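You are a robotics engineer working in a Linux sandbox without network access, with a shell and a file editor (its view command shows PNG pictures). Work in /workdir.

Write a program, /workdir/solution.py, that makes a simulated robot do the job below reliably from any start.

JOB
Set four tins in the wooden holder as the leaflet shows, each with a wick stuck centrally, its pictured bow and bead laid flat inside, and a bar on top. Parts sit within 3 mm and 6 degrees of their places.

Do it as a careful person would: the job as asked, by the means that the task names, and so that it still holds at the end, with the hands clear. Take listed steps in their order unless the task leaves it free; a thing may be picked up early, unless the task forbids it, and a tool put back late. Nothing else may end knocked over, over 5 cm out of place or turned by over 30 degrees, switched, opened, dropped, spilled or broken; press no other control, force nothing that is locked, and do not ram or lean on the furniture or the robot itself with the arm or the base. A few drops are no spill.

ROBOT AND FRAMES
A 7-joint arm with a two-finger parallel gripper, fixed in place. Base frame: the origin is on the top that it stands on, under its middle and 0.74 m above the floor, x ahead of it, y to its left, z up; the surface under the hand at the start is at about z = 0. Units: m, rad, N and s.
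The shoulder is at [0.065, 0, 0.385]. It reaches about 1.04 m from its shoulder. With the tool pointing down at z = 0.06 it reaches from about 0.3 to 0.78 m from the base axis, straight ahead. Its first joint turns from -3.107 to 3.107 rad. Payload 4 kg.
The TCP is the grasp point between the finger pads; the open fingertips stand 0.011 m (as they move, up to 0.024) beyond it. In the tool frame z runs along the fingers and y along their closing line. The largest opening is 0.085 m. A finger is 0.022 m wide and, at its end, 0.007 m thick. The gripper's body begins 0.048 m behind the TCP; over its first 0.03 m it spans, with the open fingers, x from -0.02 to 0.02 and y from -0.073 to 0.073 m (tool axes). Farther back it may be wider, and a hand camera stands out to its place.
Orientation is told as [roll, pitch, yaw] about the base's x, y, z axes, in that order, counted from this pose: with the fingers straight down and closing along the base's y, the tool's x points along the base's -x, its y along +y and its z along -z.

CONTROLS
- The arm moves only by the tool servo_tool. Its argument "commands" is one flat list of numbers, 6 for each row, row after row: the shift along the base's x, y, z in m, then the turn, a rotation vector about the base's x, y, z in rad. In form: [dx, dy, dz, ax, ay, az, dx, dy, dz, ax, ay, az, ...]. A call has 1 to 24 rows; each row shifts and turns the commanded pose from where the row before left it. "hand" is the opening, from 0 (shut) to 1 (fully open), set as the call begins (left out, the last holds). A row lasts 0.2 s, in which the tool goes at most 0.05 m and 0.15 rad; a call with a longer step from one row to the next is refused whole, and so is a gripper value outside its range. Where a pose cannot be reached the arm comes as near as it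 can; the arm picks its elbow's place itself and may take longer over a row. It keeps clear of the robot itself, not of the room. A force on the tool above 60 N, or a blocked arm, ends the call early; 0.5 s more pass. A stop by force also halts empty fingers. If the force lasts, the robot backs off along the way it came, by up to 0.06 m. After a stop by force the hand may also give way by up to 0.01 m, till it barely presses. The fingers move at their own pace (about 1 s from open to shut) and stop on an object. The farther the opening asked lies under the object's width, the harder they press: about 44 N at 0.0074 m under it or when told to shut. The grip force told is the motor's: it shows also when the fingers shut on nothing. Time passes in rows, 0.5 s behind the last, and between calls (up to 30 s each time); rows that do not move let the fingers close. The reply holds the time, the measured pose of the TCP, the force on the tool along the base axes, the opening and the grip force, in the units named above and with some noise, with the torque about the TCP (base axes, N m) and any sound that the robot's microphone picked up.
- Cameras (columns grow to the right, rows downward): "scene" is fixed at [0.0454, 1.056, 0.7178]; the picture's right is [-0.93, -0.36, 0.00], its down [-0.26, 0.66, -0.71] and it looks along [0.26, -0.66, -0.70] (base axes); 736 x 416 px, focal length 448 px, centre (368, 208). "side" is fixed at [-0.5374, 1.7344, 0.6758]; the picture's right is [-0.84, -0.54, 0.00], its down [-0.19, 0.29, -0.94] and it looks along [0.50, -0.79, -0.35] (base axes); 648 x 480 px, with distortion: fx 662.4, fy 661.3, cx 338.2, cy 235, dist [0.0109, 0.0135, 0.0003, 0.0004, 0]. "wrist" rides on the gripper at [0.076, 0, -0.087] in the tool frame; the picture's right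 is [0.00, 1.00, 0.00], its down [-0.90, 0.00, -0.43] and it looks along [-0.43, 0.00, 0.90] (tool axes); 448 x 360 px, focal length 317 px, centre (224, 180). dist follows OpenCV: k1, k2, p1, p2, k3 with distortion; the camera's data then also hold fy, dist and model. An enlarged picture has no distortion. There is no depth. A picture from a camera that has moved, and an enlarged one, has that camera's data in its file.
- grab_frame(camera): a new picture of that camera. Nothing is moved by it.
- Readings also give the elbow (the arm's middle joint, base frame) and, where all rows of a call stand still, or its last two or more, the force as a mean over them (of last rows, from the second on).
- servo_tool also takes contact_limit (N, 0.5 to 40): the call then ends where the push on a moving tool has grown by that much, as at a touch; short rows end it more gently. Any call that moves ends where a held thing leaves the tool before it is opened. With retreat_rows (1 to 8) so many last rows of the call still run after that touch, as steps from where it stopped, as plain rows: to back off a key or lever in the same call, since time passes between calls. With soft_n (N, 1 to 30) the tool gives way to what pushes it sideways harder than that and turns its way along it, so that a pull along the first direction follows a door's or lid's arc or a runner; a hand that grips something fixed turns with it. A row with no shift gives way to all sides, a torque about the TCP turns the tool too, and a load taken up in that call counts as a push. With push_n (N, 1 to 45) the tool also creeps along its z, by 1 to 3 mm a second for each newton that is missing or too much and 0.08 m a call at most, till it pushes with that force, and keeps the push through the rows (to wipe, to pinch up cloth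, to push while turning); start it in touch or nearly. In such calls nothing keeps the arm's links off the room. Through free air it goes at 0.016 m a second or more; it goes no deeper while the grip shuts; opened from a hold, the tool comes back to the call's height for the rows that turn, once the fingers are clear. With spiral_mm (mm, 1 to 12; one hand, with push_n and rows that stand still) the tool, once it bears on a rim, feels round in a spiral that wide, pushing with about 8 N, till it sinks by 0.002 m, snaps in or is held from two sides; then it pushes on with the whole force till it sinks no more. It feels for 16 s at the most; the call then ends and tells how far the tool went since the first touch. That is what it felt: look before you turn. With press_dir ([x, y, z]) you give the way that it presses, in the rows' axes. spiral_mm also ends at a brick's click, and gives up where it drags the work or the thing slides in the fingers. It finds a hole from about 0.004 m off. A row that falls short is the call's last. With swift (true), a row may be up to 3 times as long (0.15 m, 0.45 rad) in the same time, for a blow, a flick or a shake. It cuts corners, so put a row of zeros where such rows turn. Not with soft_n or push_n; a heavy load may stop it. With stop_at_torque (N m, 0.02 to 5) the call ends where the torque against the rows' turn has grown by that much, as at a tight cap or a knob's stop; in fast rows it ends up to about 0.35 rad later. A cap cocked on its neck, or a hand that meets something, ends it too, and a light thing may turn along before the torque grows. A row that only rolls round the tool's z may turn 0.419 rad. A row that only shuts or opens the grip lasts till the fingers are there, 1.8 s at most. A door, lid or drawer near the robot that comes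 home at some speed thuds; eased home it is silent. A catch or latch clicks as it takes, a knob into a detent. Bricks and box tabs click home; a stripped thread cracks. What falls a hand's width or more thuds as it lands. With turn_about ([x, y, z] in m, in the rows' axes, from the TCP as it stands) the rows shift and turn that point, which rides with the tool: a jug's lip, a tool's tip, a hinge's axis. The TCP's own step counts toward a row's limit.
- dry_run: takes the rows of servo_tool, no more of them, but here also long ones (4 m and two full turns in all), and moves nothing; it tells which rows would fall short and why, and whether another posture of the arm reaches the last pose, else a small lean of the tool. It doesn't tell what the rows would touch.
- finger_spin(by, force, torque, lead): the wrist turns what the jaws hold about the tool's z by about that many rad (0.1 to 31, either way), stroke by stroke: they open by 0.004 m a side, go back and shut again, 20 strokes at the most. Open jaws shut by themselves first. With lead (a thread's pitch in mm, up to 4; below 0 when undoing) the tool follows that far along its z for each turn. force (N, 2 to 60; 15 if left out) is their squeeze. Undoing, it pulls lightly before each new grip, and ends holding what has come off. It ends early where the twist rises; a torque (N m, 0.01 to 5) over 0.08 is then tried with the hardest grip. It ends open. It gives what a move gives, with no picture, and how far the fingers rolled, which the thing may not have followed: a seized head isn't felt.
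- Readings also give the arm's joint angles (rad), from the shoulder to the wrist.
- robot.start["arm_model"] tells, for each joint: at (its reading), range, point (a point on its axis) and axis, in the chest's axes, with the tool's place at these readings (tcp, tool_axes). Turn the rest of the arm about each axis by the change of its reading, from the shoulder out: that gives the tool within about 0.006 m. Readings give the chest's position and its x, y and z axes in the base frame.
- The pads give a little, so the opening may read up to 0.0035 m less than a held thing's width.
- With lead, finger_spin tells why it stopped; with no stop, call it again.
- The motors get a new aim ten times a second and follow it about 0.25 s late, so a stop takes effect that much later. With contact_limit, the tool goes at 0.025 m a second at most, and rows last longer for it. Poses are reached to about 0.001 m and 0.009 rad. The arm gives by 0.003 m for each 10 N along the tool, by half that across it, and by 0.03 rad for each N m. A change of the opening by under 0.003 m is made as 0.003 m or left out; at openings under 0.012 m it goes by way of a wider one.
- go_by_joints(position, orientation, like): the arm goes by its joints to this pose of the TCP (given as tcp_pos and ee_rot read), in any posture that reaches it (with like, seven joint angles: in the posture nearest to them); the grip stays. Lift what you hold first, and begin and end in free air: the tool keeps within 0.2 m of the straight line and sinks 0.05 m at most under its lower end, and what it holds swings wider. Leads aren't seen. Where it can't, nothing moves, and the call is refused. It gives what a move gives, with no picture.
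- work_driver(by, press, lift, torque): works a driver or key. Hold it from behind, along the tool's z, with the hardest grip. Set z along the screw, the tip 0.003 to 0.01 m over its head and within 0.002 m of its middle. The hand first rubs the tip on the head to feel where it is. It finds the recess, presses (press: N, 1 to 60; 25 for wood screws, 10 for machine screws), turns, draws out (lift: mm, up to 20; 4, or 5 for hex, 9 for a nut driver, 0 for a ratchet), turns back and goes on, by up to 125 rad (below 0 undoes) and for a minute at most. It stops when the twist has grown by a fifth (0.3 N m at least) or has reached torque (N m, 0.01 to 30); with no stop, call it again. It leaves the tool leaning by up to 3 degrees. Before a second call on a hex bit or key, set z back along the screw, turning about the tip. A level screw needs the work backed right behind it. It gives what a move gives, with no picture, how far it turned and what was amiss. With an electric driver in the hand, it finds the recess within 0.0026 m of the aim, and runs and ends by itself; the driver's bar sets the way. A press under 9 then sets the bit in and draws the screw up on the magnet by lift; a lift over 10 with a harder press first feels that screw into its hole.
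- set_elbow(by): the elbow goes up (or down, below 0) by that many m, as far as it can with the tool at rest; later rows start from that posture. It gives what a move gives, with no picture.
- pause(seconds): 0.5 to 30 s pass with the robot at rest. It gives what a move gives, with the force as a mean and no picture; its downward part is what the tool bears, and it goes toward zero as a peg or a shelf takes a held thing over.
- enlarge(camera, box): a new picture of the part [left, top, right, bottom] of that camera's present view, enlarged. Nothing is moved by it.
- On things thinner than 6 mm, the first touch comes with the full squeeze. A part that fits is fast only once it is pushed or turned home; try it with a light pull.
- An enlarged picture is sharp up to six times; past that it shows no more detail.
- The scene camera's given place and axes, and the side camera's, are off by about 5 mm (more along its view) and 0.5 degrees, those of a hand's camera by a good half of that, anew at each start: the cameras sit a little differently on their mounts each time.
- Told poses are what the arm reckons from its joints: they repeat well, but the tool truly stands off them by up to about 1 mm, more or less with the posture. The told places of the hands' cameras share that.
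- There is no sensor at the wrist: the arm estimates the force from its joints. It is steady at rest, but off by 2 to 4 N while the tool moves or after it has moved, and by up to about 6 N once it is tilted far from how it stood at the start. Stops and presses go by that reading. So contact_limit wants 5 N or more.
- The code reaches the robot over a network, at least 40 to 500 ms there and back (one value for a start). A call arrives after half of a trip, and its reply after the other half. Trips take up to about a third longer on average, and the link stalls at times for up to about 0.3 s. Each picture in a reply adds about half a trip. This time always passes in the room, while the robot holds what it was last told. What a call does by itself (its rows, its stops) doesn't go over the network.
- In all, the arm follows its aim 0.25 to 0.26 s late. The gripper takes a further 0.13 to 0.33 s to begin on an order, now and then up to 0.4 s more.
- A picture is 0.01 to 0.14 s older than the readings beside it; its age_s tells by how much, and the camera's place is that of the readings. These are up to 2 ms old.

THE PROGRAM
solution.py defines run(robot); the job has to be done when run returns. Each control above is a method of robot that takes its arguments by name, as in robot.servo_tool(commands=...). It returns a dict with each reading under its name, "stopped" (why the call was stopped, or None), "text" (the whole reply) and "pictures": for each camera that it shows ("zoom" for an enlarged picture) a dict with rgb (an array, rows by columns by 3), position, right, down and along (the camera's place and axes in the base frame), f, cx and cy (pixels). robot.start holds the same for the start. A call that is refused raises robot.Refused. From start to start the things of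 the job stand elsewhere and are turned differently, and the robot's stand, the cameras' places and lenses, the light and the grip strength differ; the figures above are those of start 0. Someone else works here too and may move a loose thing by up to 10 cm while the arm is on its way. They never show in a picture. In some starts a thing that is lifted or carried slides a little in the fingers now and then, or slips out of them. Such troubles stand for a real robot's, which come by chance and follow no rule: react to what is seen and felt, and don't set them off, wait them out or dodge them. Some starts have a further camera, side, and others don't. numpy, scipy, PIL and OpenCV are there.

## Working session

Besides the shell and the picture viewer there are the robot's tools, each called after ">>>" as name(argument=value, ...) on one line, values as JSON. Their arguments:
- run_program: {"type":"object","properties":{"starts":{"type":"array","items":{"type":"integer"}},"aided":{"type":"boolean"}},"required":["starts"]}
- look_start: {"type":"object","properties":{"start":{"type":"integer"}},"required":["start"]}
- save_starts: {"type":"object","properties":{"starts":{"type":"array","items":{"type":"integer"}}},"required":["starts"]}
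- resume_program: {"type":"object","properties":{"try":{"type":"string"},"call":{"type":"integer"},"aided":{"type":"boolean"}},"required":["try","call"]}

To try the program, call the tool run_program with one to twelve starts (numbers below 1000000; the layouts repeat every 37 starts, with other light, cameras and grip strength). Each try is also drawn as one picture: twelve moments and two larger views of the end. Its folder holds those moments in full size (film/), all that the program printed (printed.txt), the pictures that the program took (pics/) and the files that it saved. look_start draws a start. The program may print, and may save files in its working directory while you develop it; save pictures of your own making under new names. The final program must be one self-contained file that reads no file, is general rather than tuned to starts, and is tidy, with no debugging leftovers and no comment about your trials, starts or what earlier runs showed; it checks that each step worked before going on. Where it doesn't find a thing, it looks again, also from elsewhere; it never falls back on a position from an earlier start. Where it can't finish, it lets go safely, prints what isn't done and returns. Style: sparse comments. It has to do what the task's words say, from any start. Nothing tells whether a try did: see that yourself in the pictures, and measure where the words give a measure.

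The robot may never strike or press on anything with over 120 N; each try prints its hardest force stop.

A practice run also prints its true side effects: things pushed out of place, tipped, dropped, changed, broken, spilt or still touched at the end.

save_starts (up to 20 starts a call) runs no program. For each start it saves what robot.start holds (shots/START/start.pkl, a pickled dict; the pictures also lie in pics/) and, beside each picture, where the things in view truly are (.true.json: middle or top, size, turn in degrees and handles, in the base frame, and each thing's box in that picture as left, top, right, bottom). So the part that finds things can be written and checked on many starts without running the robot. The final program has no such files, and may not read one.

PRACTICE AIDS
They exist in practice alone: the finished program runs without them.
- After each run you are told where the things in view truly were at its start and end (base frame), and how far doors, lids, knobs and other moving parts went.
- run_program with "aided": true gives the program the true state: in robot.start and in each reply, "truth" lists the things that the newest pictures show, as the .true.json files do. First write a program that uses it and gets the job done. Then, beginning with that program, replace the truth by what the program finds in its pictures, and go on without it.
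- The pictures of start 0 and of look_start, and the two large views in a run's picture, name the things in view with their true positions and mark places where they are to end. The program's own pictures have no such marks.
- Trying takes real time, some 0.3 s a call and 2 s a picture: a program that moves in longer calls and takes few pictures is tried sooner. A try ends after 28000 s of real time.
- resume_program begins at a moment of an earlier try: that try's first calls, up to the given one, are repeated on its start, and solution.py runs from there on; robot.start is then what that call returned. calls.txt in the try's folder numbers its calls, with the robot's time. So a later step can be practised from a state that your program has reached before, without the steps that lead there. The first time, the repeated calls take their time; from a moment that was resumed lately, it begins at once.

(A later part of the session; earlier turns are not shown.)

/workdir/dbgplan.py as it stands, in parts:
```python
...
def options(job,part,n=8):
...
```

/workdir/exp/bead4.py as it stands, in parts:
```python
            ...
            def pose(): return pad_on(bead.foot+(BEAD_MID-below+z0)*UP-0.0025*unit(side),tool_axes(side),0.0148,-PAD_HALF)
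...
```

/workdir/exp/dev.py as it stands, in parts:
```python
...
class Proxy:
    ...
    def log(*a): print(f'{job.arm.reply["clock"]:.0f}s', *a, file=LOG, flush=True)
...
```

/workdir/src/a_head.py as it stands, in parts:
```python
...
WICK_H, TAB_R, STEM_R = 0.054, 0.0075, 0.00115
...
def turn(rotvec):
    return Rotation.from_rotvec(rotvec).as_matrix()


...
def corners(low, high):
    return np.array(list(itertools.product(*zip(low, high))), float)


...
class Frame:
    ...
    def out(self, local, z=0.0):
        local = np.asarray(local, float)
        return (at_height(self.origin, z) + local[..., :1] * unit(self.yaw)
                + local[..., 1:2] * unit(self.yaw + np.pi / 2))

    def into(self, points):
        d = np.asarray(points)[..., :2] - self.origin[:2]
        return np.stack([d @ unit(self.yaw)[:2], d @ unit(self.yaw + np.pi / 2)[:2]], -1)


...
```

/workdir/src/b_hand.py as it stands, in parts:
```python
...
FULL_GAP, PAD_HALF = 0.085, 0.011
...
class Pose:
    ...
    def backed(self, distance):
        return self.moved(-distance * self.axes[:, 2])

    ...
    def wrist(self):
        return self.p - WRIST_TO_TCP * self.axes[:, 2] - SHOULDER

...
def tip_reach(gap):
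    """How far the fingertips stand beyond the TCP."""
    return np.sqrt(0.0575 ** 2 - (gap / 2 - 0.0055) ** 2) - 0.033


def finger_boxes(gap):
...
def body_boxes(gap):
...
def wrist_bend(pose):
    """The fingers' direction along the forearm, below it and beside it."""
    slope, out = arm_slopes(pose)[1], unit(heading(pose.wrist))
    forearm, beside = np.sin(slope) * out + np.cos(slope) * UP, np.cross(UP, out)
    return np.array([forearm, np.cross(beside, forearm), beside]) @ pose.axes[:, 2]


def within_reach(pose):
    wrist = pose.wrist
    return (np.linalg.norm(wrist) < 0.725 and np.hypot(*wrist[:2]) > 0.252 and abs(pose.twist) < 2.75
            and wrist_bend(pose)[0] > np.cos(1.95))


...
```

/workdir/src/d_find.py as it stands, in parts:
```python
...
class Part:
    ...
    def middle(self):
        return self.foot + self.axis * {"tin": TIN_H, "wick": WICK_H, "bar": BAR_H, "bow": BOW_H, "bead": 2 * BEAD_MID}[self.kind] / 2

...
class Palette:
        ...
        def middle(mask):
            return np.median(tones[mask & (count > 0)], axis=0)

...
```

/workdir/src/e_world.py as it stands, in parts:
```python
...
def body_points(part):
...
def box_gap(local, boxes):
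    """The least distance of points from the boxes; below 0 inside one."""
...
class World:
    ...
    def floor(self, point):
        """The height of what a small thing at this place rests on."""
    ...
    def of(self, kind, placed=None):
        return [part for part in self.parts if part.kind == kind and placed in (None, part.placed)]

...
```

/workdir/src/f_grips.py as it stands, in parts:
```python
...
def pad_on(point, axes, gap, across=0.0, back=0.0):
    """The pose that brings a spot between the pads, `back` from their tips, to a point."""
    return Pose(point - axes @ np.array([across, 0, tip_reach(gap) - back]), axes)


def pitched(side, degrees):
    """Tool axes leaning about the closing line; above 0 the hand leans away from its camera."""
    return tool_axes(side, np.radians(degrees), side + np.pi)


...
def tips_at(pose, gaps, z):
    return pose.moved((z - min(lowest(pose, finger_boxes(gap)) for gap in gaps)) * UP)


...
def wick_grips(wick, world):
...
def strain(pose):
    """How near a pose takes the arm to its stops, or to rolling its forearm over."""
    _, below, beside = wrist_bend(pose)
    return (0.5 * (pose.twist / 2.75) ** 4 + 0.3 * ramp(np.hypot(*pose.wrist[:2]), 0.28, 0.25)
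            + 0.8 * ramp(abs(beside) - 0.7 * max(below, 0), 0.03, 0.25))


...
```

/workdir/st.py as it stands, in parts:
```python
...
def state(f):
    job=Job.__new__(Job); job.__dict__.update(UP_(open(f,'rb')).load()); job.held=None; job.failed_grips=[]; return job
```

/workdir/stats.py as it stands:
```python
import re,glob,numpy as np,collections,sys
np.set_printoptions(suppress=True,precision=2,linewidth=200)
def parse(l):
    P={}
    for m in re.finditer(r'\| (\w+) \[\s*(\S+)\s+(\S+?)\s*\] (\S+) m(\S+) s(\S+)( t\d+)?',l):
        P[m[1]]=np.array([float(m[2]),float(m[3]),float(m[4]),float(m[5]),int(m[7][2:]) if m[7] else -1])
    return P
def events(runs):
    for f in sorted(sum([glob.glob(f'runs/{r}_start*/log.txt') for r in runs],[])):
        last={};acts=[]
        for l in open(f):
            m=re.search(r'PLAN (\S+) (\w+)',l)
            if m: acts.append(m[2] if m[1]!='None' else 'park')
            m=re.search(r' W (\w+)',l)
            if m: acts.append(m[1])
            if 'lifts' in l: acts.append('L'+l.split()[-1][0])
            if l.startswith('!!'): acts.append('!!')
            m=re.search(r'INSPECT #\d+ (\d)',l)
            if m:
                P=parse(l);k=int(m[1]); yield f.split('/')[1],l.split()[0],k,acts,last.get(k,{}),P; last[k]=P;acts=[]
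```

```bash
cd /workdir && cat >> stats.py <<'E'
def trace(f):
    T=[]
    for l in open(f):
        m=re.match(r'(\d+) (\d+)s (\w+) (\d+) \[(.*?)\] -> \[(.*?)\] \[(.*?)\] q \[(.*?)\] F \[(.*?)\] (\S+)(.*)',l)
        if m: T.append(dict(n=int(m[1]),t=int(m[2]),rows=int(m[4]),cmd=np.array(m[5].split(),float),p=np.array(m[6].split(),float),r=np.array(m[7].split(),float),F=np.array(m[9].split(),float),gap=float(m[10]),stop=m[11]))
    return T
E
python - <<'E'
from stats import *
np.set_printoptions(precision=1)
rows=[];cache={}
for f,t,k,a,B,P in events(['088','094']):
    if a and a[-1]=='bead' and 'bead' in P and 'bead' not in B and 'bow' in B and 'bow' in P:
        T=cache.setdefault(f,trace(f'runs/{f}/trace.txt')); t=int(t[:-1])
        lv=[float(re.findall(r'\[(.*?)\]',l)[0].split()[-1]) for l in open(f'runs/{f}/log.txt') if ' mount ' in l][-1]
        i=max(i for i,c in enumerate(T) if c['t']<=t and abs(c['cmd'][2]-5.5)<0.01)
        j=max(j for j in range(i) if T[j]['gap']<0.015 and T[j]['gap']>0.011 and T[j+1]['gap']>0.0155)
        g=max(g for g in range(j) if T[g]['gap']>0.019)+1
        rows.append((T[j]['p'][2]-lv-24.5-8,f[:3]+f[9:],k,T[j]['gap']*1000,T[i]['gap']*1000,T[g]['p'][2]-lv-24.5,B['bow'][0]-B['tin'][0],P['bow'][:2]-P['tin'][:2]-B['bow'][:2]+B['tin'][:2],P['tin'][:2]-B['tin'][:2],P['bead'][:2]-P['tin'][:2],P['bead'][3]>5,T[i-1]['F']-T[j]['F']))
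for r in sorted(rows,key=lambda r:r[0]): print('tip %.1f %s %d gap %.1f>%.1f pick %.1f bowx %.1f dbow'%r[:7],r[7],'dtin',r[8],'bead',r[9],'TIPPED'*int(r[10]))
E
```

```text
tip 8.4 09418 2 gap 14.0>19.2 pick 10.6 bowx 11.3 dbow [-0.1  0.2] dtin [-0.8 -0.2] bead [-15.9  -1.1] TIPPED
tip 8.7 09414 0 gap 14.0>17.9 pick 10.5 bowx 11.4 dbow [0.  0.2] dtin [-0.1  0.2] bead [-13.7   0.5] 
tip 8.7 09414 3 gap 13.3>17.2 pick 11.0 bowx 11.6 dbow [0.5 0.9] dtin [0.2 0.7] bead [-13.7   0. ] 
tip 8.8 09418 3 gap 13.6>17.6 pick 6.5 bowx 11.6 dbow [0.1 0.8] dtin [-0.1  0.6] bead [-13.6   0.5] 
tip 8.8 0881 2 gap 13.6>17.3 pick 11.1 bowx 11.3 dbow [ 0.2 -0.1] dtin [-0.4 -0.7] bead [-14.3  -1.1] 
tip 8.8 08816 3 gap 13.7>17.5 pick 6.8 bowx 10.8 dbow [0.7 0.6] dtin [0. 0.] bead [-14.1   0.5] 
tip 8.8 08816 2 gap 13.7>17.5 pick 7.2 bowx 11.3 dbow [-0.4 -0.2] dtin [ 0.3 -0. ] bead [-14.5   0.8] 
tip 8.8 08819 0 gap 13.6>17.7 pick 10.6 bowx 11.0 dbow [ 0.4 -0.3] dtin [-0.5  0.1] bead [-15.8  -3.5] TIPPED
tip 8.9 09418 0 gap 13.6>17.6 pick 7.2 bowx 11.6 dbow [ 0. -0.] dtin [-0.1 -0.1] bead [-13.1  -0.7] 
tip 8.9 09418 1 gap 12.8>16.8 pick 7.9 bowx 11.4 dbow [0.1 0.5] dtin [0.  0.1] bead [-14.7   0.6] 
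tip 8.9 0882 1 gap 13.3>17.3 pick 11.2 bowx 11.2 dbow [ 0.3 -0.1] dtin [0.2 0.4] bead [-16.1   1.2] 
tip 8.9 08819 3 gap 13.9>17.7 pick 6.9 bowx 12.0 dbow [-0. -0.] dtin [-0.  -0.1] bead [-15.2   0.6] 
tip 8.9 08816 0 gap 13.7>17.5 pick 6.2 bowx 11.0 dbow [-0. -0.] dtin [-0.  0.] bead [-14.6   0.4] 
tip 8.9 08816 2 gap 13.3>17.1 pick 10.7 bowx 11.0 dbow [0.2 0.5] dtin [-0.2  0.6] bead [-15.2   0.6] 
tip 8.9 08816 2 gap 12.9>16.7 pick 7.5 bowx 11.2 dbow [-0.2 -0.1] dtin [-0.   0.2] bead [-14.9   1.6] 
tip 8.9 09416 2 gap 13.7>17.5 pick 6.8 bowx 11.5 dbow [-0.  0.] dtin [-0.  0.] bead [-13.9   0.2] 
tip 9.0 0881 0 gap 13.6>17.7 pick 6.7 bowx 11.2 dbow [-0.1  0.1] dtin [-0.2  0.1] bead [-13.7  -0.4] 
tip 9.0 08819 1 gap 13.6>17.1 pick 6.7 bowx 11.4 dbow [0. 0.] dtin [ 0.  -0.1] bead [-13.5   0.1] 
tip 9.0 08816 2 gap 13.7>17.1 pick 6.8 bowx 10.9 dbow [0.2 0.4] dtin [0.2 0.2] bead [-14.8   0.7] 
tip 9.0 09414 1 gap 13.3>17.2 pick 6.8 bowx 11.5 dbow [-0.2  0. ] dtin [0.  0.2] bead [-14.1   0.1] 
tip 9.0 09416 2 gap 13.7>17.5 pick 6.8 bowx 11.6 dbow [ 0.3 -0.5] dtin [-0.2 -0.2] bead [-15.8   3.9] TIPPED
tip 9.1 08814 3 gap 12.9>17.2 pick 11.1 bowx 11.1 dbow [0. 0.] dtin [0. 0.] bead [-13.7  -0.1] 
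tip 9.1 08819 2 gap 13.3>17.1 pick 11.1 bowx 10.9 dbow [0.1 0.2] dtin [0.  0.1] bead [-13.6   0.4] 
tip 9.1 08819 3 gap 13.3>17.1 pick 11.6 bowx 11.2 dbow [ 0.8 -0.5] dtin [-0.1 -0.5] bead [-14.3  -0.1] 
tip 9.1 09414 1 gap 12.9>16.8 pick 11.1 bowx 11.2 dbow [ 0.7 -0.5] dtin [ 0.3 -0.2] bead [-14.1  -0.2] 
tip 9.1 09416 0 gap 13.7>17.1 pick 7.0 bowx 11.5 dbow [ 0.  -0.1] dtin [-0.1  0.3] bead [-14.4   0.2] 
tip 9.1 09416 1 gap 13.3>17.1 pick 6.9 bowx 10.8 dbow [0.8 0.7] dtin [-0.  0.] bead [-14.5  -0. ] 
tip 9.2 09418 0 gap 13.6>17.6 pick 10.8 bowx 10.9 dbow [0. 0.] dtin [-0.1  0.1] bead [-14.7   0.2] 
tip 9.2 09418 1 gap 13.6>17.2 pick 7.1 bowx 11.4 dbow [ 0.3 -0.3] dtin [0.3 0.1] bead [-13.7  -0.2] 
tip 9.2 08814 0 gap 13.7>17.2 pick 11.4 bowx 11.6 dbow [0.5 0.2] dtin [ 0.  -0.1] bead [-13.6  -0.7] 
tip 9.2 0882 1 gap 13.9>17.7 pick 6.7 bowx 11.1 dbow [ 0.6 -0.3] dtin [0. 0.] bead [-14.1   0.1] 
tip 9.2 0882 3 gap 13.3>17.3 pick 11.2 bowx 11.1 dbow [-0.  0.] dtin [-0.1 -0.1] bead [-14.   -0.1] 
tip 9.2 0881 1 gap 13.1>17.3 pick 10.9 bowx 11.1 dbow [-0.  -0.1] dtin [-0.3  0.1] bead [-15.8   3.6] TIPPED
tip 9.2 0881 1 gap 14.0>17.7 pick 6.8 bowx 11.1 dbow [-0. -0.] dtin [-0.   0.1] bead [-14.1   0.5] 
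tip 9.2 08819 3 gap 13.3>16.8 pick 7.8 bowx 12.9 dbow [0.  0.1] dtin [0.7 0.7] bead [-13.4  -0.4] 
tip 9.3 09418 2 gap 13.6>17.6 pick 6.5 bowx 11.7 dbow [0.1 0.1] dtin [-0.4  0.4] bead [-13.4   0.1] 
tip 9.3 09418 3 gap 13.2>17.2 pick 11.3 bowx 11.4 dbow [ 0.3 -0.5] dtin [-0.3  0.6] bead [-15.8   1.9] TIPPED
tip 9.3 09418 3 gap 14.0>17.6 pick 7.3 bowx 11.4 dbow [0.1 0.2] dtin [0.2 0.2] bead [-15.2   4.4] TIPPED
tip 9.3 08814 0 gap 13.7>17.2 pick 7.2 bowx 11.9 dbow [ 0. -0.] dtin [0. 0.] bead [-14.4   0.9] 
tip 9.3 0882 0 gap 13.3>17.3 pick 11.2 bowx 10.9 dbow [-0.  0.] dtin [-0.5 -0.8] bead [-15.1  -0.4] 
tip 9.3 08816 1 gap 13.7>17.5 pick 7.0 bowx 10.8 dbow [0.6 0.4] dtin [-0. -0.] bead [-14.3   0.7] 
tip 9.3 08816 3 gap 13.3>17.1 pick 7.1 bowx 10.9 dbow [ 0.1 -0.1] dtin [-0.5  0.1] bead [-15.6   1.5] 
tip 9.3 09416 1 gap 14.1>17.5 pick 7.0 bowx 11.6 dbow [-0.1 -0.3] dtin [-0.1  0. ] bead [-14.2   1.2] 
tip 9.3 09416 3 gap 13.7>17.5 pick 7.2 bowx 11.2 dbow [-0. -0.] dtin [0.1 0. ] bead [-14.3   0.1] 
tip 9.4 08814 1 gap 13.3>17.2 pick 10.6 bowx 11.3 dbow [ 0.3 -0.1] dtin [ 0.2 -0.3] bead [-13.7  -0. ] 
tip 9.4 0882 2 gap 13.9>17.7 pick 10.9 bowx 11.0 dbow [-0.  -0.1] dtin [-0.1  0.2] bead [-14.3  -0.1] 
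tip 9.4 08819 0 gap 13.3>17.1 pick 6.8 bowx 11.3 dbow [-0.   0.6] dtin [-0.2  0.8] bead [-13.4   0.2] 
tip 9.4 09414 2 gap 13.7>17.5 pick 10.8 bowx 11.5 dbow [0. 0.] dtin [ 0.  -0.1] bead [-14.1  -0.5] 
tip 9.4 09414 3 gap 13.7>17.5 pick 6.5 bowx 11.6 dbow [-0. -0.] dtin [0.1 0.2] bead [-14.3   0.2] 
tip 9.4 09416 1 gap 13.7>17.5 pick 6.9 bowx 11.7 dbow [0.2 0.6] dtin [0.  0.2] bead [-16.    0.5] TIPPED
tip 9.5 08814 2 gap 13.7>17.5 pick 10.8 bowx 11.1 dbow [0.1 0.3] dtin [-0.   0.1] bead [-14.5   0.4] 
tip 9.5 0881 3 gap 13.6>17.7 pick 11.0 bowx 11.1 dbow [ 0.1 -0.1] dtin [-0.8  0.3] bead [-14.4   0. ] 
tip 9.5 09416 2 gap 14.1>17.5 pick 10.4 bowx 11.6 dbow [-0.  -0.1] dtin [0.2 0.1] bead [-14.2   0.2] 
tip 9.6 08816 2 gap 12.9>17.1 pick 7.4 bowx 11.0 dbow [-0.  -0.1] dtin [0.3 0.1] bead [-13.8   0.8] 
tip 9.6 08819 3 gap 13.3>17.1 pick 6.9 bowx 12.1 dbow [0.4 0.6] dtin [0.2 0.5] bead [-14.7   0.8] 
tip 9.6 09414 1 gap 13.7>17.5 pick 7.5 bowx 11.3 dbow [-0.1 -0. ] dtin [-0.3 -0.6] bead [-15.8  -1.9] TIPPED
tip 9.7 08819 3 gap 13.9>17.7 pick 6.8 bowx 12.3 dbow [-0.  0.] dtin [ 0.2 -0.1] bead [-16.   -0.2] TIPPED
tip 9.8 08816 2 gap 14.1>17.5 pick 6.6 bowx 11.5 dbow [-0.1 -0. ] dtin [0.1 0.6] bead [-15.3   0.7] 
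tip 9.8 08819 3 gap 12.8>16.8 pick 7.7 bowx 10.9 dbow [0. 0.] dtin [ 0.  -0.1] bead [-14.   -0.1] 
tip 9.8 09416 1 gap 13.3>17.1 pick 7.2 bowx 11.4 dbow [0.4 0.4] dtin [-0.   0.9] bead [-15.8  -2.1] TIPPED
tip 9.9 08819 3 gap 13.6>17.7 pick 6.5 bowx 12.0 dbow [0. 0.] dtin [0.1 0. ] bead [-15.9  -0.2] 
tip 9.9 08816 2 gap 14.1>17.5 pick 7.2 bowx 11.3 dbow [0.1 0.2] dtin [0.1 0.8] bead [-15.2   1.5] TIPPED
tip 10.0 09418 2 gap 13.2>17.6 pick 6.9 bowx 11.2 dbow [ 0.2 -0.8] dtin [-0.1  0. ] bead [-15.9  -2. ] TIPPED
```

```bash
cd /workdir && SKIP='glide|feel|look #|took' ./cl 094 4 470 900 220 | head -30; tail -22 runs/094_start4/trace.txt | tr -s ' ' | sed 's/servo //; s/\[ /[/g; s/\. / /g; s/\.\]/]/g; s/ \]/]/g' | cut -c1-200; grep -m1 -A22 STOCK runs/094_start7/log.txt | grep wick; SKIP='glide|feel|look #|took' ./cl 094 7 640 760 200 | head; grep -A22 STOCK runs/071_start7/log.txt | grep -m4 wick;  head -5 runs/071_start7/printed.txt
```

```text
474s lifts True
482s I #45 2 | tin [ 0.13 -0.36] m0.13 t0 | wick [-1.65 0.7 ] m0.69 t0
482s PLAN 3 wick [ 93.52 -271.05 4.19] yaw 0.9 ax [ 1. 0.01 -0.09] sc 0.79 cost -0.6 direct False rights True lean [-1. 40. 0.] twist -0.3 w 0.016
490s PLAN 3 wick [ 95.63 -270.38 7.65] yaw 0.7 ax [ 0.99 0.01 -0.12] sc 0.87 cost -0.6 direct False rights True lean [-0. 40. 0.] twist -0.3 w 0.016
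497s STOP stopped in row 2: the arm was blocked (forearm on something outside)
!! wick 4 in row 2: the arm was blocked (forearm on something outside)
502s STOP stopped in row 3: the force on the tool passed its limit at 60 N (the readings are from after the stop)
!! Stopping in row 3: the force on the tool passed its limit at 60 N (the readings are from after the stop)
!! Not done: wick 4, bow 1, bow 2, bow 3, bow 4, bead 1, bead 2, bead 3, bead 4, bar 1, bar 2, bar 3, bar 4
!! real 306
369 463s 3 [0 0 -9 0 0 0] -> [329.6 406.4 63.6] [-2 5 -1574] q [0.83 0.92 -0.23 1.71 0.35 0.55 0.29] F [-0 -2 2] 0.0023 stopped in row 3: the force on the tool changed by as much a
370 464s 2 [0 0 -5.9 0 0 0] -> [329.4 406 63.6] [-2 5 -1574] q [0.83 0.92 -0.23 1.71 0.35 0.55 0.29] F [1 -2 1] 0.0023 stopped in row 2: the force on the tool changed by as much a
373 466s 6 [0 0 -5 0 0 0] -> [329.5 406.2 63.5] [-3 1 -1574] q [0.83 0.92 -0.23 1.71 0.35 0.55 0.29] F [-1 -4 11] 0.0023 
374 469s 12 [0 0 0 0 0 0] -> [329.5 406.2 63.5] [-3 3 -1574] q [0.83 0.92 -0.23 1.71 0.35 0.55 0.29] F [-1 -4 10] 0.0023 
375 470s 2 [0 0 3.5 0 0 0] -> [329.4 406.2 63.5] [-2 5 -1574] q [0.83 0.92 -0.23 1.71 0.35 0.55 0.29] F [0 -2 2] 0.0023 
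376 472s 6 [0 0 11 0 0 0] -> [328.9 406.1 72.9] [-2 5 -1574] q [0.83 0.9 -0.24 1.72 0.35 0.56 0.29] F [-2 -1 -1] 0.0023 
378 474s 5 [0.5 0.1 -8.2 0 0 0] -> [329.7 405.6 64.9] [-2 5 -1574] q [0.83 0.92 -0.24 1.71 0.35 0.55 0.29] F [-0 -1 0] 0.0023 
379 475s 1 [0 0 0 0 0 0] -> [329.6 405.7 65] [3 -2 -1574] q [0.84 0.92 -0.23 1.71 0.36 0.55 0.28] F [0 -1 0] 0.0141 
380 476s 1 [0 0 0 0 0 0] -> [329.6 405.7 65] [3 -2 -1574] q [0.84 0.92 -0.23 1.71 0.36 0.55 0.28] F [0 -1 1] 0.0141 
381 477s 6 [-0.2 0.1 65 0 0 0] -> [329.7 405.9 130.2] [3 0 -1574] q [0.81 0.8 -0.28 1.7 0.32 0.69 0.31] F [0 -1 0] 0.0141 
382 479s 1 [0 0 0 0 0 0] -> [329.6 406 129.9] [3 0 -1574] q [0.81 0.8 -0.28 1.7 0.32 0.69 0.31] F [0 -1 0] 0.0851 
383 482s 11 [-14.5 -27.7 -29.5 442.9 -120.7 -503] -> [314.7 377.8 100.5] [-3 445 -2096] q [0.96 0.75 0.02 2.28 0.18 -0.33 -0.08] F [-1 -0 2] 0.0851 
387 486s 12 [100.2 -194.1 0.3 -323.4 313.4 -506.4] -> [415.2 183.8 100.4] [-2 12 -2611] q [0.39 0.73 -0.11 2.03 0.19 0.38 -0.12] F [-1 -1 0] 0.0851 
389 490s 19 [-4.5 -15.6 0.4 -4.5 5.2 -1577.8] -> [411.1 168.9 100.9] [0 5 2092] q [0.63 0.72 0.26 2.06 -0.43 0.41 -1.09] F [-1 -1 -0] 0.0851 
392 492s 1 [0 0 0 0 0 0] -> [411.1 168.9 100.8] [0 5 2092] q [0.63 0.72 0.26 2.06 -0.43 0.41 -1.09] F [-1 -1 -1] 0.0163 
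393 496s 16 [51.9 10.3 -25.8 351 706 974.9] -> [461.3 180.1 77.1] [0 -698 -3129] q [0.26 1.23 -0.06 1.08 -0.13 1.5 -0.24] F [1 -4 1] 0.0163 
394 497s 2 [1.7 -0.9 -2.1 -0 0.1 -2.3] -> [461.2 180.1 77.2] [-2 -698 -3128] q [0.26 1.23 -0.06 1.09 -0.13 1.5 -0.24] F [1 -4 2] 0.0163 stopped in row 2: the arm was blocked (forearm on something 
395 499s 3 [0 0 40 0 0 0] -> [460.7 179.9 117.1] [0 -700 -3127] q [0.26 1.16 -0.07 1.1 -0.13 1.56 -0.25] F [1 -2 0] 0.0163 
396 500s 1 [0 0 0 0 0 0] -> [460.7 180.9 117.1] [-8 -700 -3121] q [0.26 1.16 -0.07 1.1 -0.13 1.55 -0.25] F [3 -2 -0] 0.0851 
397 502s 5 [0 0 192.4 0 0 0] -> [460.1 180.3 156.3] [-2 -702 -3126] q [0.26 1.09 -0.07 1.11 -0.13 1.61 -0.26] F [0 -3 1] 0.0851 stopped in row 3: the force on the tool passed its limit at 
398 503s 3 [0 0 40 0 0 0] -> [460.3 180.8 196.1] [-2 -700 -3126] q [0.26 1.03 -0.07 1.1 -0.13 1.68 -0.27] F [1 -3 -1] 0.0851 
399 504s 1 [0 0 3.4 0 0 0] -> [460.5 180.6 199.7] [-2 -700 -3126] q [0.26 1.03 -0.07 1.1 -0.14 1.69 -0.27] F [2 -3 -1] 0.0851 
    wick [ 150.98 -272.98    0.  ] yaw 0.0 ax [-0.01  0.01  1.  ] sc 0.96 
    wick [ 129.88 -226.98    0.  ] yaw 0.0 ax [-0.01  0.01  1.  ] sc 0.95 
    wick [-124.8  -150.09    0.  ] yaw 0.0 ax [-0.01  0.    1.  ] sc 0.92 
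    wick [ -56.57 -238.81    7.11] yaw -90.0 ax [-0. -1.  0.] sc 0.80 
643s STOP stopped in row 3: the force on the tool changed by as much as was asked
644s STOP stopped in row 2: the force on the tool changed by as much as was asked
653s lifts True
662s I #48 2 | tin [0.18 0.45] m0.16 t0 | wick [-1.4 1.6] m0.71 t0
662s W dislodge wick [ -56.75 -238.86 6.61] yaw -89.9 ax [ 0. -1. 0.] sc 0.70 
662s W rake wick [ -56.75 -238.86 6.61] yaw -89.9 ax [ 0. -1. 0.] sc 0.70 
!! wick 4: a wick is out of reach
739s STOCK 483 
 bar [ 17.57 161.65 0. ] yaw 113.9 sc 0.99 
 bar [-219.5 145.97 0. ] yaw 135.3 sc 0.98 
Stopping: the holder's labels were not seen often enough
Not done: tin 1, tin 2, tin 3, tin 4, wick 1, wick 2, wick 3, wick 4, bow 1, bow 2, bow 3, bow 4, bead 1, bead 2, bead 3, bead 4, bar 1, bar 2, bar 3, bar 4
Traceback (most recent call last):
```

View /workdir/runs/094_start4/film.png

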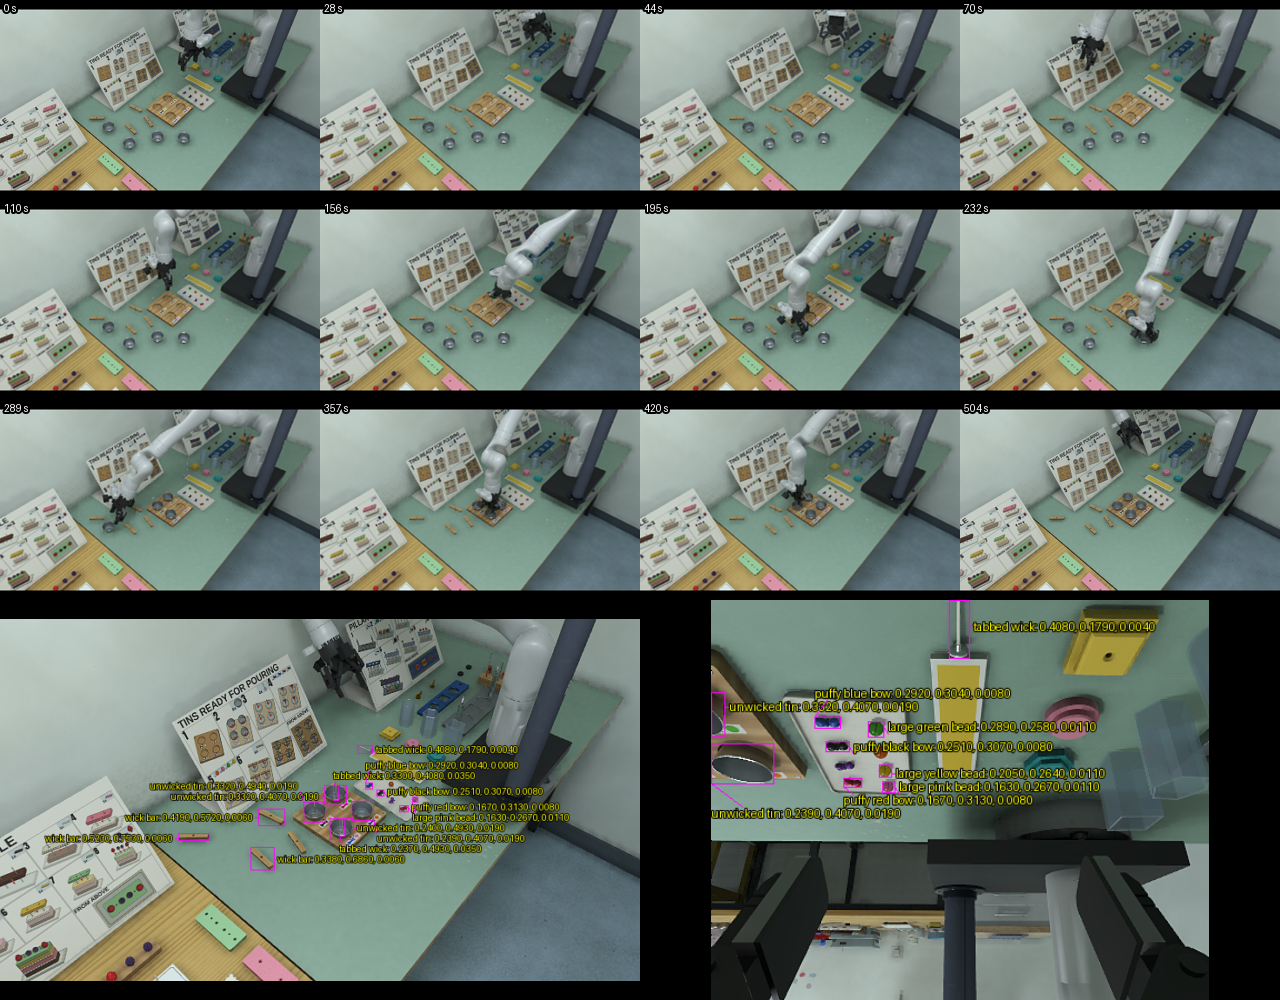

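```bash
cd /workdir && cat st.py dbgplan.py | cut -c1-220; ls runs/094_start4/film runs/094_start4/state_wick3* runs/094_start7/state_wick3* | tr '\n' ' '; python - <<'E'
from st import *
import glob
for s in (4,7,14,16,18,19):
    j=state(sorted(glob.glob(f'runs/094_start{s}/state_wick0*'))[0]); w=j.world
    print(s,'holder',w.holder.origin.round(3),round(np.degrees(w.holder.yaw),1),'wall',round(w.wall,3),'base x',round(w.holder.origin[0]+w.wall,3),'leaflet',w.leaflet and (w.holder.into(w.leaflet.origin).round(3),round(np.degrees(w.leaflet.yaw))))
E
```

```text
from vv import *
class UP_(pickle.Unpickler):
    def persistent_load(self,name): return globals()[name]
def state(f):
    job=Job.__new__(Job); job.__dict__.update(UP_(open(f,'rb')).load()); job.held=None; job.failed_grips=[]; return job
from st import *
def options(job,part,n=8):
    w=job.world; cl=w.obstacles([part]); R=[]
    for g in GRIPS[part.kind](part,w):
        if within_reach(g.pose) and within_reach(g.hover):
            room=min(cl(g.pose.backed(b),g.wide) for b in (0,0.02,0.04,0.065))
            R.append((g.cost+strain(g.pose)+2*(not g.direct)+risk(room),g.cost,room*1000,*np.degrees(g.pose.tilt)[:2],g.pose.twist,g.wide,np.linalg.norm(g.pose.wrist)))
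    R.sort(); print(len(R)); print(np.array(R[:n]))
    return R
runs/094_start4/state_wick3_385.pkl runs/094_start7/state_wick3_1054.pkl runs/094_start7/state_wick3_1158.pkl runs/094_start7/state_wick3_1259.pkl runs/094_start7/state_wick3_1365.pkl runs/094_start7/state_wick3_550.pkl runs/094_start7/state_wick3_650.pkl runs/094_start7/state_wick3_751.pkl runs/094_start7/state_wick3_855.pkl runs/094_start7/state_wick3_957.pkl  runs/094_start4/film: 00_0s.png 01_28s.png 02_44s.png 03_70s.png 04_110s.png 05_156s.png 06_195s.png 07_232s.png 08_289s.png 09_357s.png 10_420s.png 11_504s.png 4 holder [0.28 0.45 0.  ] -0.1 wall 0.508 base x 0.793 leaflet (array([0.21, 0.  ]), 2)
7 holder [0.24 0.4  0.  ] -0.0 wall 0.408 base x 0.644 leaflet (array([0.21, 0.  ]), 0)
14 holder [0.24 0.5  0.  ] 0.0 wall 0.452 base x 0.689 leaflet (array([0.21, 0.01]), 359)
16 holder [0.42 0.08 0.  ] 314.9 wall 0.408 base x 0.824 leaflet (array([ 0.21, -0.03]), 673)
18 holder [0.29 0.45 0.  ] -0.0 wall 0.452 base x 0.738 leaflet (array([0.18, 0.02]), 4)
19 holder [0.28 0.5  0.  ] 0.1 wall 0.408 base x 0.693 leaflet (array([0.21, 0.01]), 358)
```

```bash
cd /workdir && python - <<'E'
from dbgplan import *
j=state('runs/094_start7/state_wick3_650.pkl'); w=j.world
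p=w.of('wick',placed=False)[0]; print(p.foot,p.axis,p.lying,w.floor(p.foot),w.floor(p.foot+WICK_H*p.axis), w.card and w.card.into(p.foot))
options(j,p,10)
G=list(wick_grips(p,w)); print(len(G),sum(within_reach(g.pose) for g in G),sum(within_reach(g.hover) for g in G))
print([(np.degrees(g.pose.tilt)[:2].round().tolist(),round(g.pose.twist,2),round(np.hypot(*g.pose.wrist[:2]),3),round(np.degrees(np.arccos(wrist_bend(g.pose)[0])))) for g in G[:10]])
near=w.furniture[np.linalg.norm(w.furniture[:,:2]-p.middle[:2],axis=1)<0.07]; print(len(near),near.min(0),near.max(0))
E
```

```text
[0.18 0.16 0.01] [-0. -1.  0.] True 0.0 0.0053 [-0.05  0.03]
10
[[ 22.28   5.9   -8.88 -30.     0.04   0.38   0.01   0.33]
 [ 22.43   6.05  -8.88 -30.     0.04   0.38   0.01   0.33]
 [ 22.45   6.05  -8.9  -30.     0.04   0.39   0.01   0.32]
 [ 22.63   6.23  -8.9  -30.     0.04   0.4    0.01   0.32]
 [ 22.78   5.5   -9.78 -30.     0.04   0.38   0.01   0.33]
 [ 22.88   6.47  -8.91 -30.     0.04   0.41   0.01   0.31]
 [ 22.93   5.65  -9.78 -30.     0.04   0.38   0.01   0.33]
 [ 22.95   5.65  -9.8  -30.     0.04   0.39   0.01   0.32]
 [ 23.13   5.83  -9.8  -30.     0.04   0.4    0.01   0.32]
 [ 23.38   6.07  -9.81 -30.     0.04   0.41   0.01   0.31]]
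108 14 26
[([0.0, -0.0], np.float64(-2.44), np.float64(0.185), 34), ([0.0, -0.0], np.float64(-2.44), np.float64(0.185), 34), ([-15.0, 0.0], np.float64(-2.65), np.float64(0.251), 8), ([-15.0, 0.0], np.float64(-2.65), np.float64(0.251), 8), ([15.0, -0.0], np.float64(-2.05), np.float64(0.134), 69), ([15.0, -0.0], np.float64(-2.05), np.float64(0.134), 69), ([-30.0, 0.0], np.float64(-2.76), np.float64(0.322), 25), ([-30.0, 0.0], np.float64(-2.76), np.float64(0.322), 25), ([30.0, -0.0], np.float64(-1.44), np.float64(0.12), 72), ([30.0, -0.0], np.float64(-1.44), np.float64(0.12), 72)]
43 [0.11 0.1  0.06] [0.12 0.18 0.1 ]
```

View /workdir/runs/094_start7/film.png

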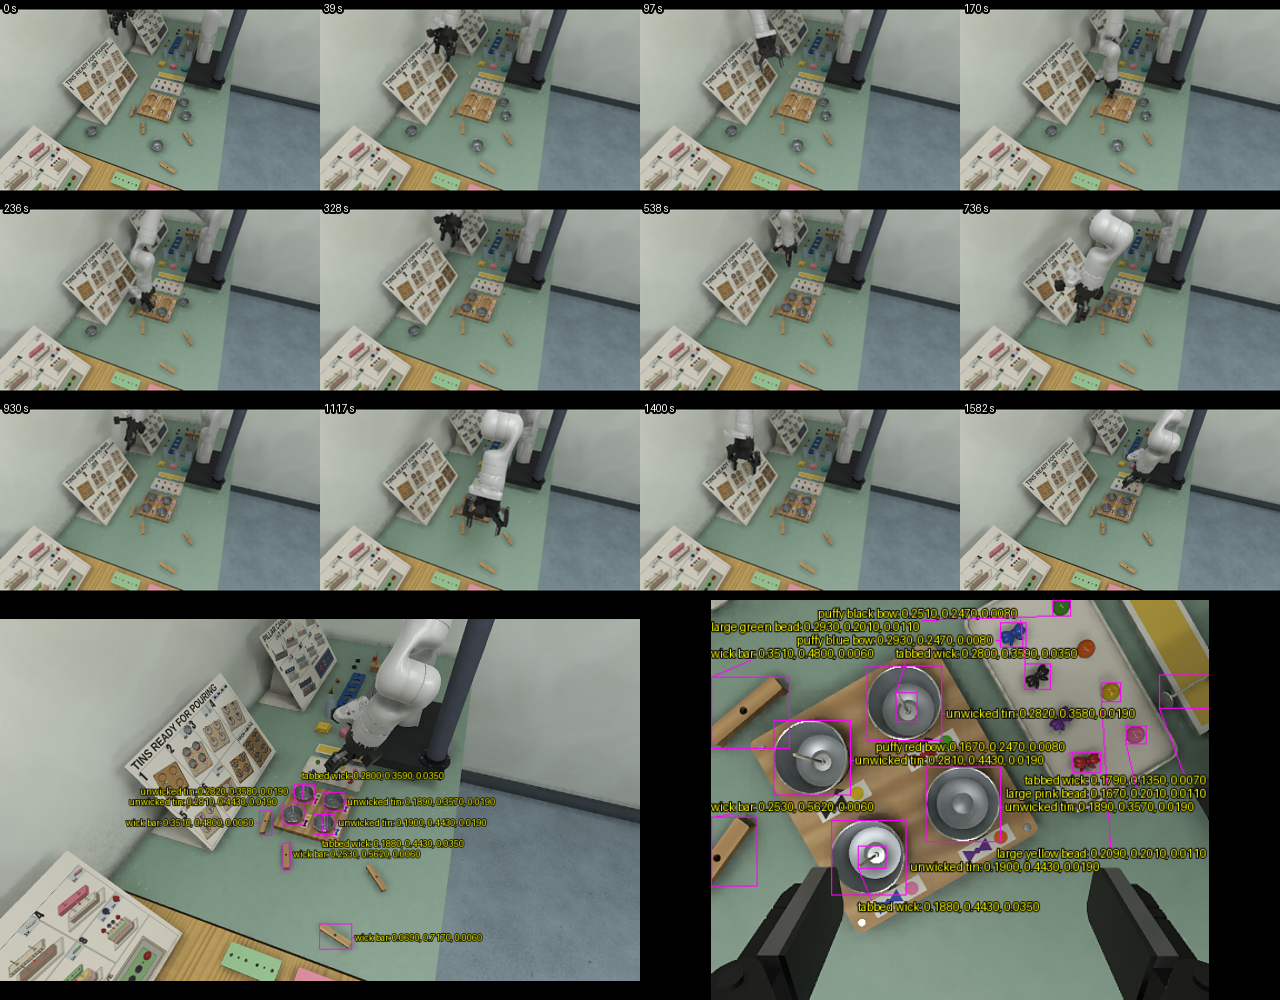

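```bash
cd /workdir && python - <<'E'
from dbgplan import *
j=state('runs/094_start7/state_wick3_650.pkl'); w=j.world
wick=w.of('wick',placed=False)[0]; print(wick.foot*1000)
small=np.vstack([body_points(p) for p in w.parts if p is not wick])
R=[]
for flip,across,lean,roll in itertools.product((0,1),(0,0.007,-0.007),(0,15,-15,22,-22,30,-30),(0,8,-8,15,-15)):
    side=wick.yaw+flip*np.pi
    pose = pad_on(wick.foot + 0.0008 * wick.axis, pitched(side, lean)@turn([np.radians(roll),0,0]), 2 * TAB_R, across)
    under = max(w.floor(point) for point in pose.out(corners((-PAD_HALF, -0.018, 0.02), (PAD_HALF, 0.018, 0.02))))
    pose = tips_at(pose, [2 * TAB_R], max(under + 0.0005, wick.foot[2] - 0.004))
    ok=pose.into(wick.foot)[2] < tip_reach(2 * TAB_R) and abs(pose.into(wick.foot)[0]) < 0.009
    if within_reach(pose) and within_reach(pose.backed(0.065)):
        B=finger_boxes(0.021)+body_boxes(0.021)
        R.append([flip,across*1000,lean,roll,ok,under*1000,(tip_reach(0.015)-pose.into(wick.foot)[2])*1000,pose.into(wick.foot)[0]*1000,strain(pose)]+[1000*min(box_gap(pose.backed(b).into(P),B) for b in (0.004,0.02,0.04,0.065)) for P in (w.furniture,w.fixtures,small)])
R=np.array(R); np.set_printoptions(precision=1,suppress=True,linewidth=200)
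print(len(R)); print(R[np.argsort(-R[:,9]-20*R[:,4])][:16])
print(w.card.into(wick.foot), w.tray.into(wick.foot))
E
```

```text
[178.73 161.47   6.45]
69
[[  1.   -7.    0.   15.    0.    4.   -1.9  -6.2   0.6  15.9   0.5  16. ]
 [  0.    7.    0.  -15.    0.    4.   -1.9   6.2   0.9  15.9   0.5  16. ]
 [  1.    0.    0.   15.    0.    5.3  -3.1   0.8   0.7  15.7   1.8  23.1]
 [  0.    0.    0.  -15.    0.    5.3  -3.1  -0.8   0.9  15.7   1.8  23.1]
 [  1.    7.    0.   15.    0.    5.3  -3.1   7.8   0.7  15.7   3.9  30. ]
 [  0.   -7.    0.  -15.    0.    5.3  -3.1  -7.8   0.9  15.7   3.9  30. ]
 [  1.   -7.  -22.   15.    0.    4.   -7.2  -3.1   0.   15.2   1.9  14.4]
 [  0.    7.   22.  -15.    0.    4.   -7.2   3.1   0.4  15.2   1.9  14.4]
 [  1.   -7.  -30.   15.    0.    4.   -8.3  -1.1   0.   15.2   1.9  11.5]
 [  0.    7.   30.  -15.    0.    4.   -8.3   1.1   0.4  15.2   1.9  11.5]
 [  0.    0.   30.  -15.    0.    4.   -5.4  -4.2   0.4  15.2   1.7  12.8]
 [  1.    0.  -30.   15.    0.    4.   -5.4   4.2   0.   15.2   1.7  12.8]
 [  0.    7.   15.  -15.    0.    4.   -5.8   4.6   0.3  15.2   1.8  14.8]
 [  1.   -7.  -15.   15.    0.    4.   -5.8  -4.6   0.   15.2   1.8  14.8]
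 [  1.    7.  -22.   15.    0.    5.3  -3.7   9.4   0.   15.2   7.8  21.5]
 [  0.   -7.   22.  -15.    0.    5.3  -3.7  -9.4   0.4  15.2   7.8  21.5]]
[-0.1  0. ] [-0.1 -0.1]
```

```bash
cd /workdir && SKIP='glide|feel|look #|took|STOP' ./cl 094 19 350 1800 170 | grep -v "^ \(bow\|bead\|bar\)" | sed 's/ cost.*//' | head -64
```

```text
353s I #23 0 | tin [0.72 0.37] m0.27 t0 | wick [-1.33 0.63] m0.69 t0
353s W centre 0 
386s I #28 0 | tin [0.06 0.04] m0.03 t0 | wick [-2.22 0.21] m0.76 t0
386s PLAN 1 wick [-136.06 -13.91 0. ] yaw -0.1 ax [-0. -0.01 1. ] sc 0.87
!! wick 2: INJECTED drop
549s STOCK 327 
 wick [ 172.46 -174.41 0. ] yaw -0.1 ax [-0. 0. 1.] sc 0.97 
 wick [ -62.58 -311.85 0. ] yaw -0.1 ax [0. 0.01 1. ] sc 0.95 
566s I #31 1 | tin [0.01 0.51] m0.17 t0
566s PLAN 1 wick [ 172.46 -174.41 0. ] yaw -0.1 ax [-0. 0. 1.] sc 0.97
614s lifts True
!! wick 2: the wick is not in its place
623s W withdraw 1 ('wick', 'bow', 'bead', 'bar')
770s STOCK 470 
 wick [ -62.57 -311.42 0. ] yaw -0.1 ax [-0.01 0.01 1. ] sc 0.96 
 wick [45.29 53.47 15.12] yaw 50.9 ax [0.5 0.62 0.61] sc 0.48
770s PLAN None wick [45.29 53.47 15.12] yaw 50.9 ax [0.5 0.62 0.61] sc 0.48
793s PLAN None wick [44.93 52.83 14.85] yaw 50.8 ax [0.49 0.61 0.62] sc 0.59
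820s parked
825s I #42 1 | tin [1.91 1.8 ] m0.87 t11
825s PLAN 1 wick [-213.56 -43.35 7.5 ] yaw 59.9 ax [ 0.5 0.86 -0.12] sc 0.92
836s PLAN 1 wick [-210.48 -37.33 7.2 ] yaw 59.9 ax [ 0.5 0.86 -0.1 ] sc 0.87
865s parked
865s PLAN 1 wick [-200.06 -67. 7.5 ] yaw 89.9 ax [ 0. 0.99 -0.12] sc 0.93
874s PLAN 1 wick [-200.05 -67.86 8.65] yaw 90.1 ax [-0. 0.99 -0.13] sc 0.89
881s PLAN 1 wick [-200.76 -63.35 8.6 ] yaw 89.9 ax [-0. 0.99 -0.13] sc 0.92
887s PLAN 1 wick [-201.14 -66.54 8.61] yaw 90.0 ax [-0. 0.99 -0.12] sc 0.80
892s PLAN 1 wick [-200.94 -62.7 8.56] yaw 89.9 ax [-0. 0.99 -0.13] sc 0.94
!! wick 2: a wick does not hold still
1031s STOCK 628 
 wick [ -62.68 -311.68 0. ] yaw -0.1 ax [0. 0.01 1. ] sc 0.98 
 wick [-200.4 -69.02 6.17] yaw 90.0 ax [-0. 1. -0.08] sc 0.90 
1050s I #52 1 | tin [2.2 1.91] m0.97 t11
1050s PLAN 1 wick [-200.4 -69.02 6.17] yaw 90.0 ax [-0. 1. -0.08] sc 0.90
1059s PLAN 1 wick [-201.04 -68.04 6.42] yaw 89.9 ax [-0. 0.99 -0.11] sc 0.89
1098s parked
1098s PLAN 1 wick [-200. -60. 0.] yaw -150.1 ax [0. 0. 1.] sc 0.94
1177s lifts False
1253s lifts False
1338s lifts False
!! wick 2: the wick does not stick
1353s parked
1358s I #93 1 | tin [0.48 0.95] m0.35 t10
1358s PLAN 1 wick [-200. -60. 0.] yaw -150.1 ax [0. 0. 1.] sc 0.94
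1464s lifts False
1544s lifts False
1633s lifts False
!! wick 2: the wick does not stick
1645s parked
1650s I #135 1 | tin [-0.08 0.41] m0.14 t10
1650s PLAN 1 wick [-200. -60. 0.] yaw -150.1 ax [0. 0. 1.] sc 0.97
1760s lifts True
1769s I #151 1 | tin [0.02 1.18] m0.39 t10 | wick [-1.62 -4.13] m1.85 t90
1769s W withdraw 1 ('wick',)
1769s PLAN 1 wick [44.38 38.87 8. ] yaw -0.1 ax [0. 0. 1.] sc 0.66
!! wick 2: a wick is not where it was
```

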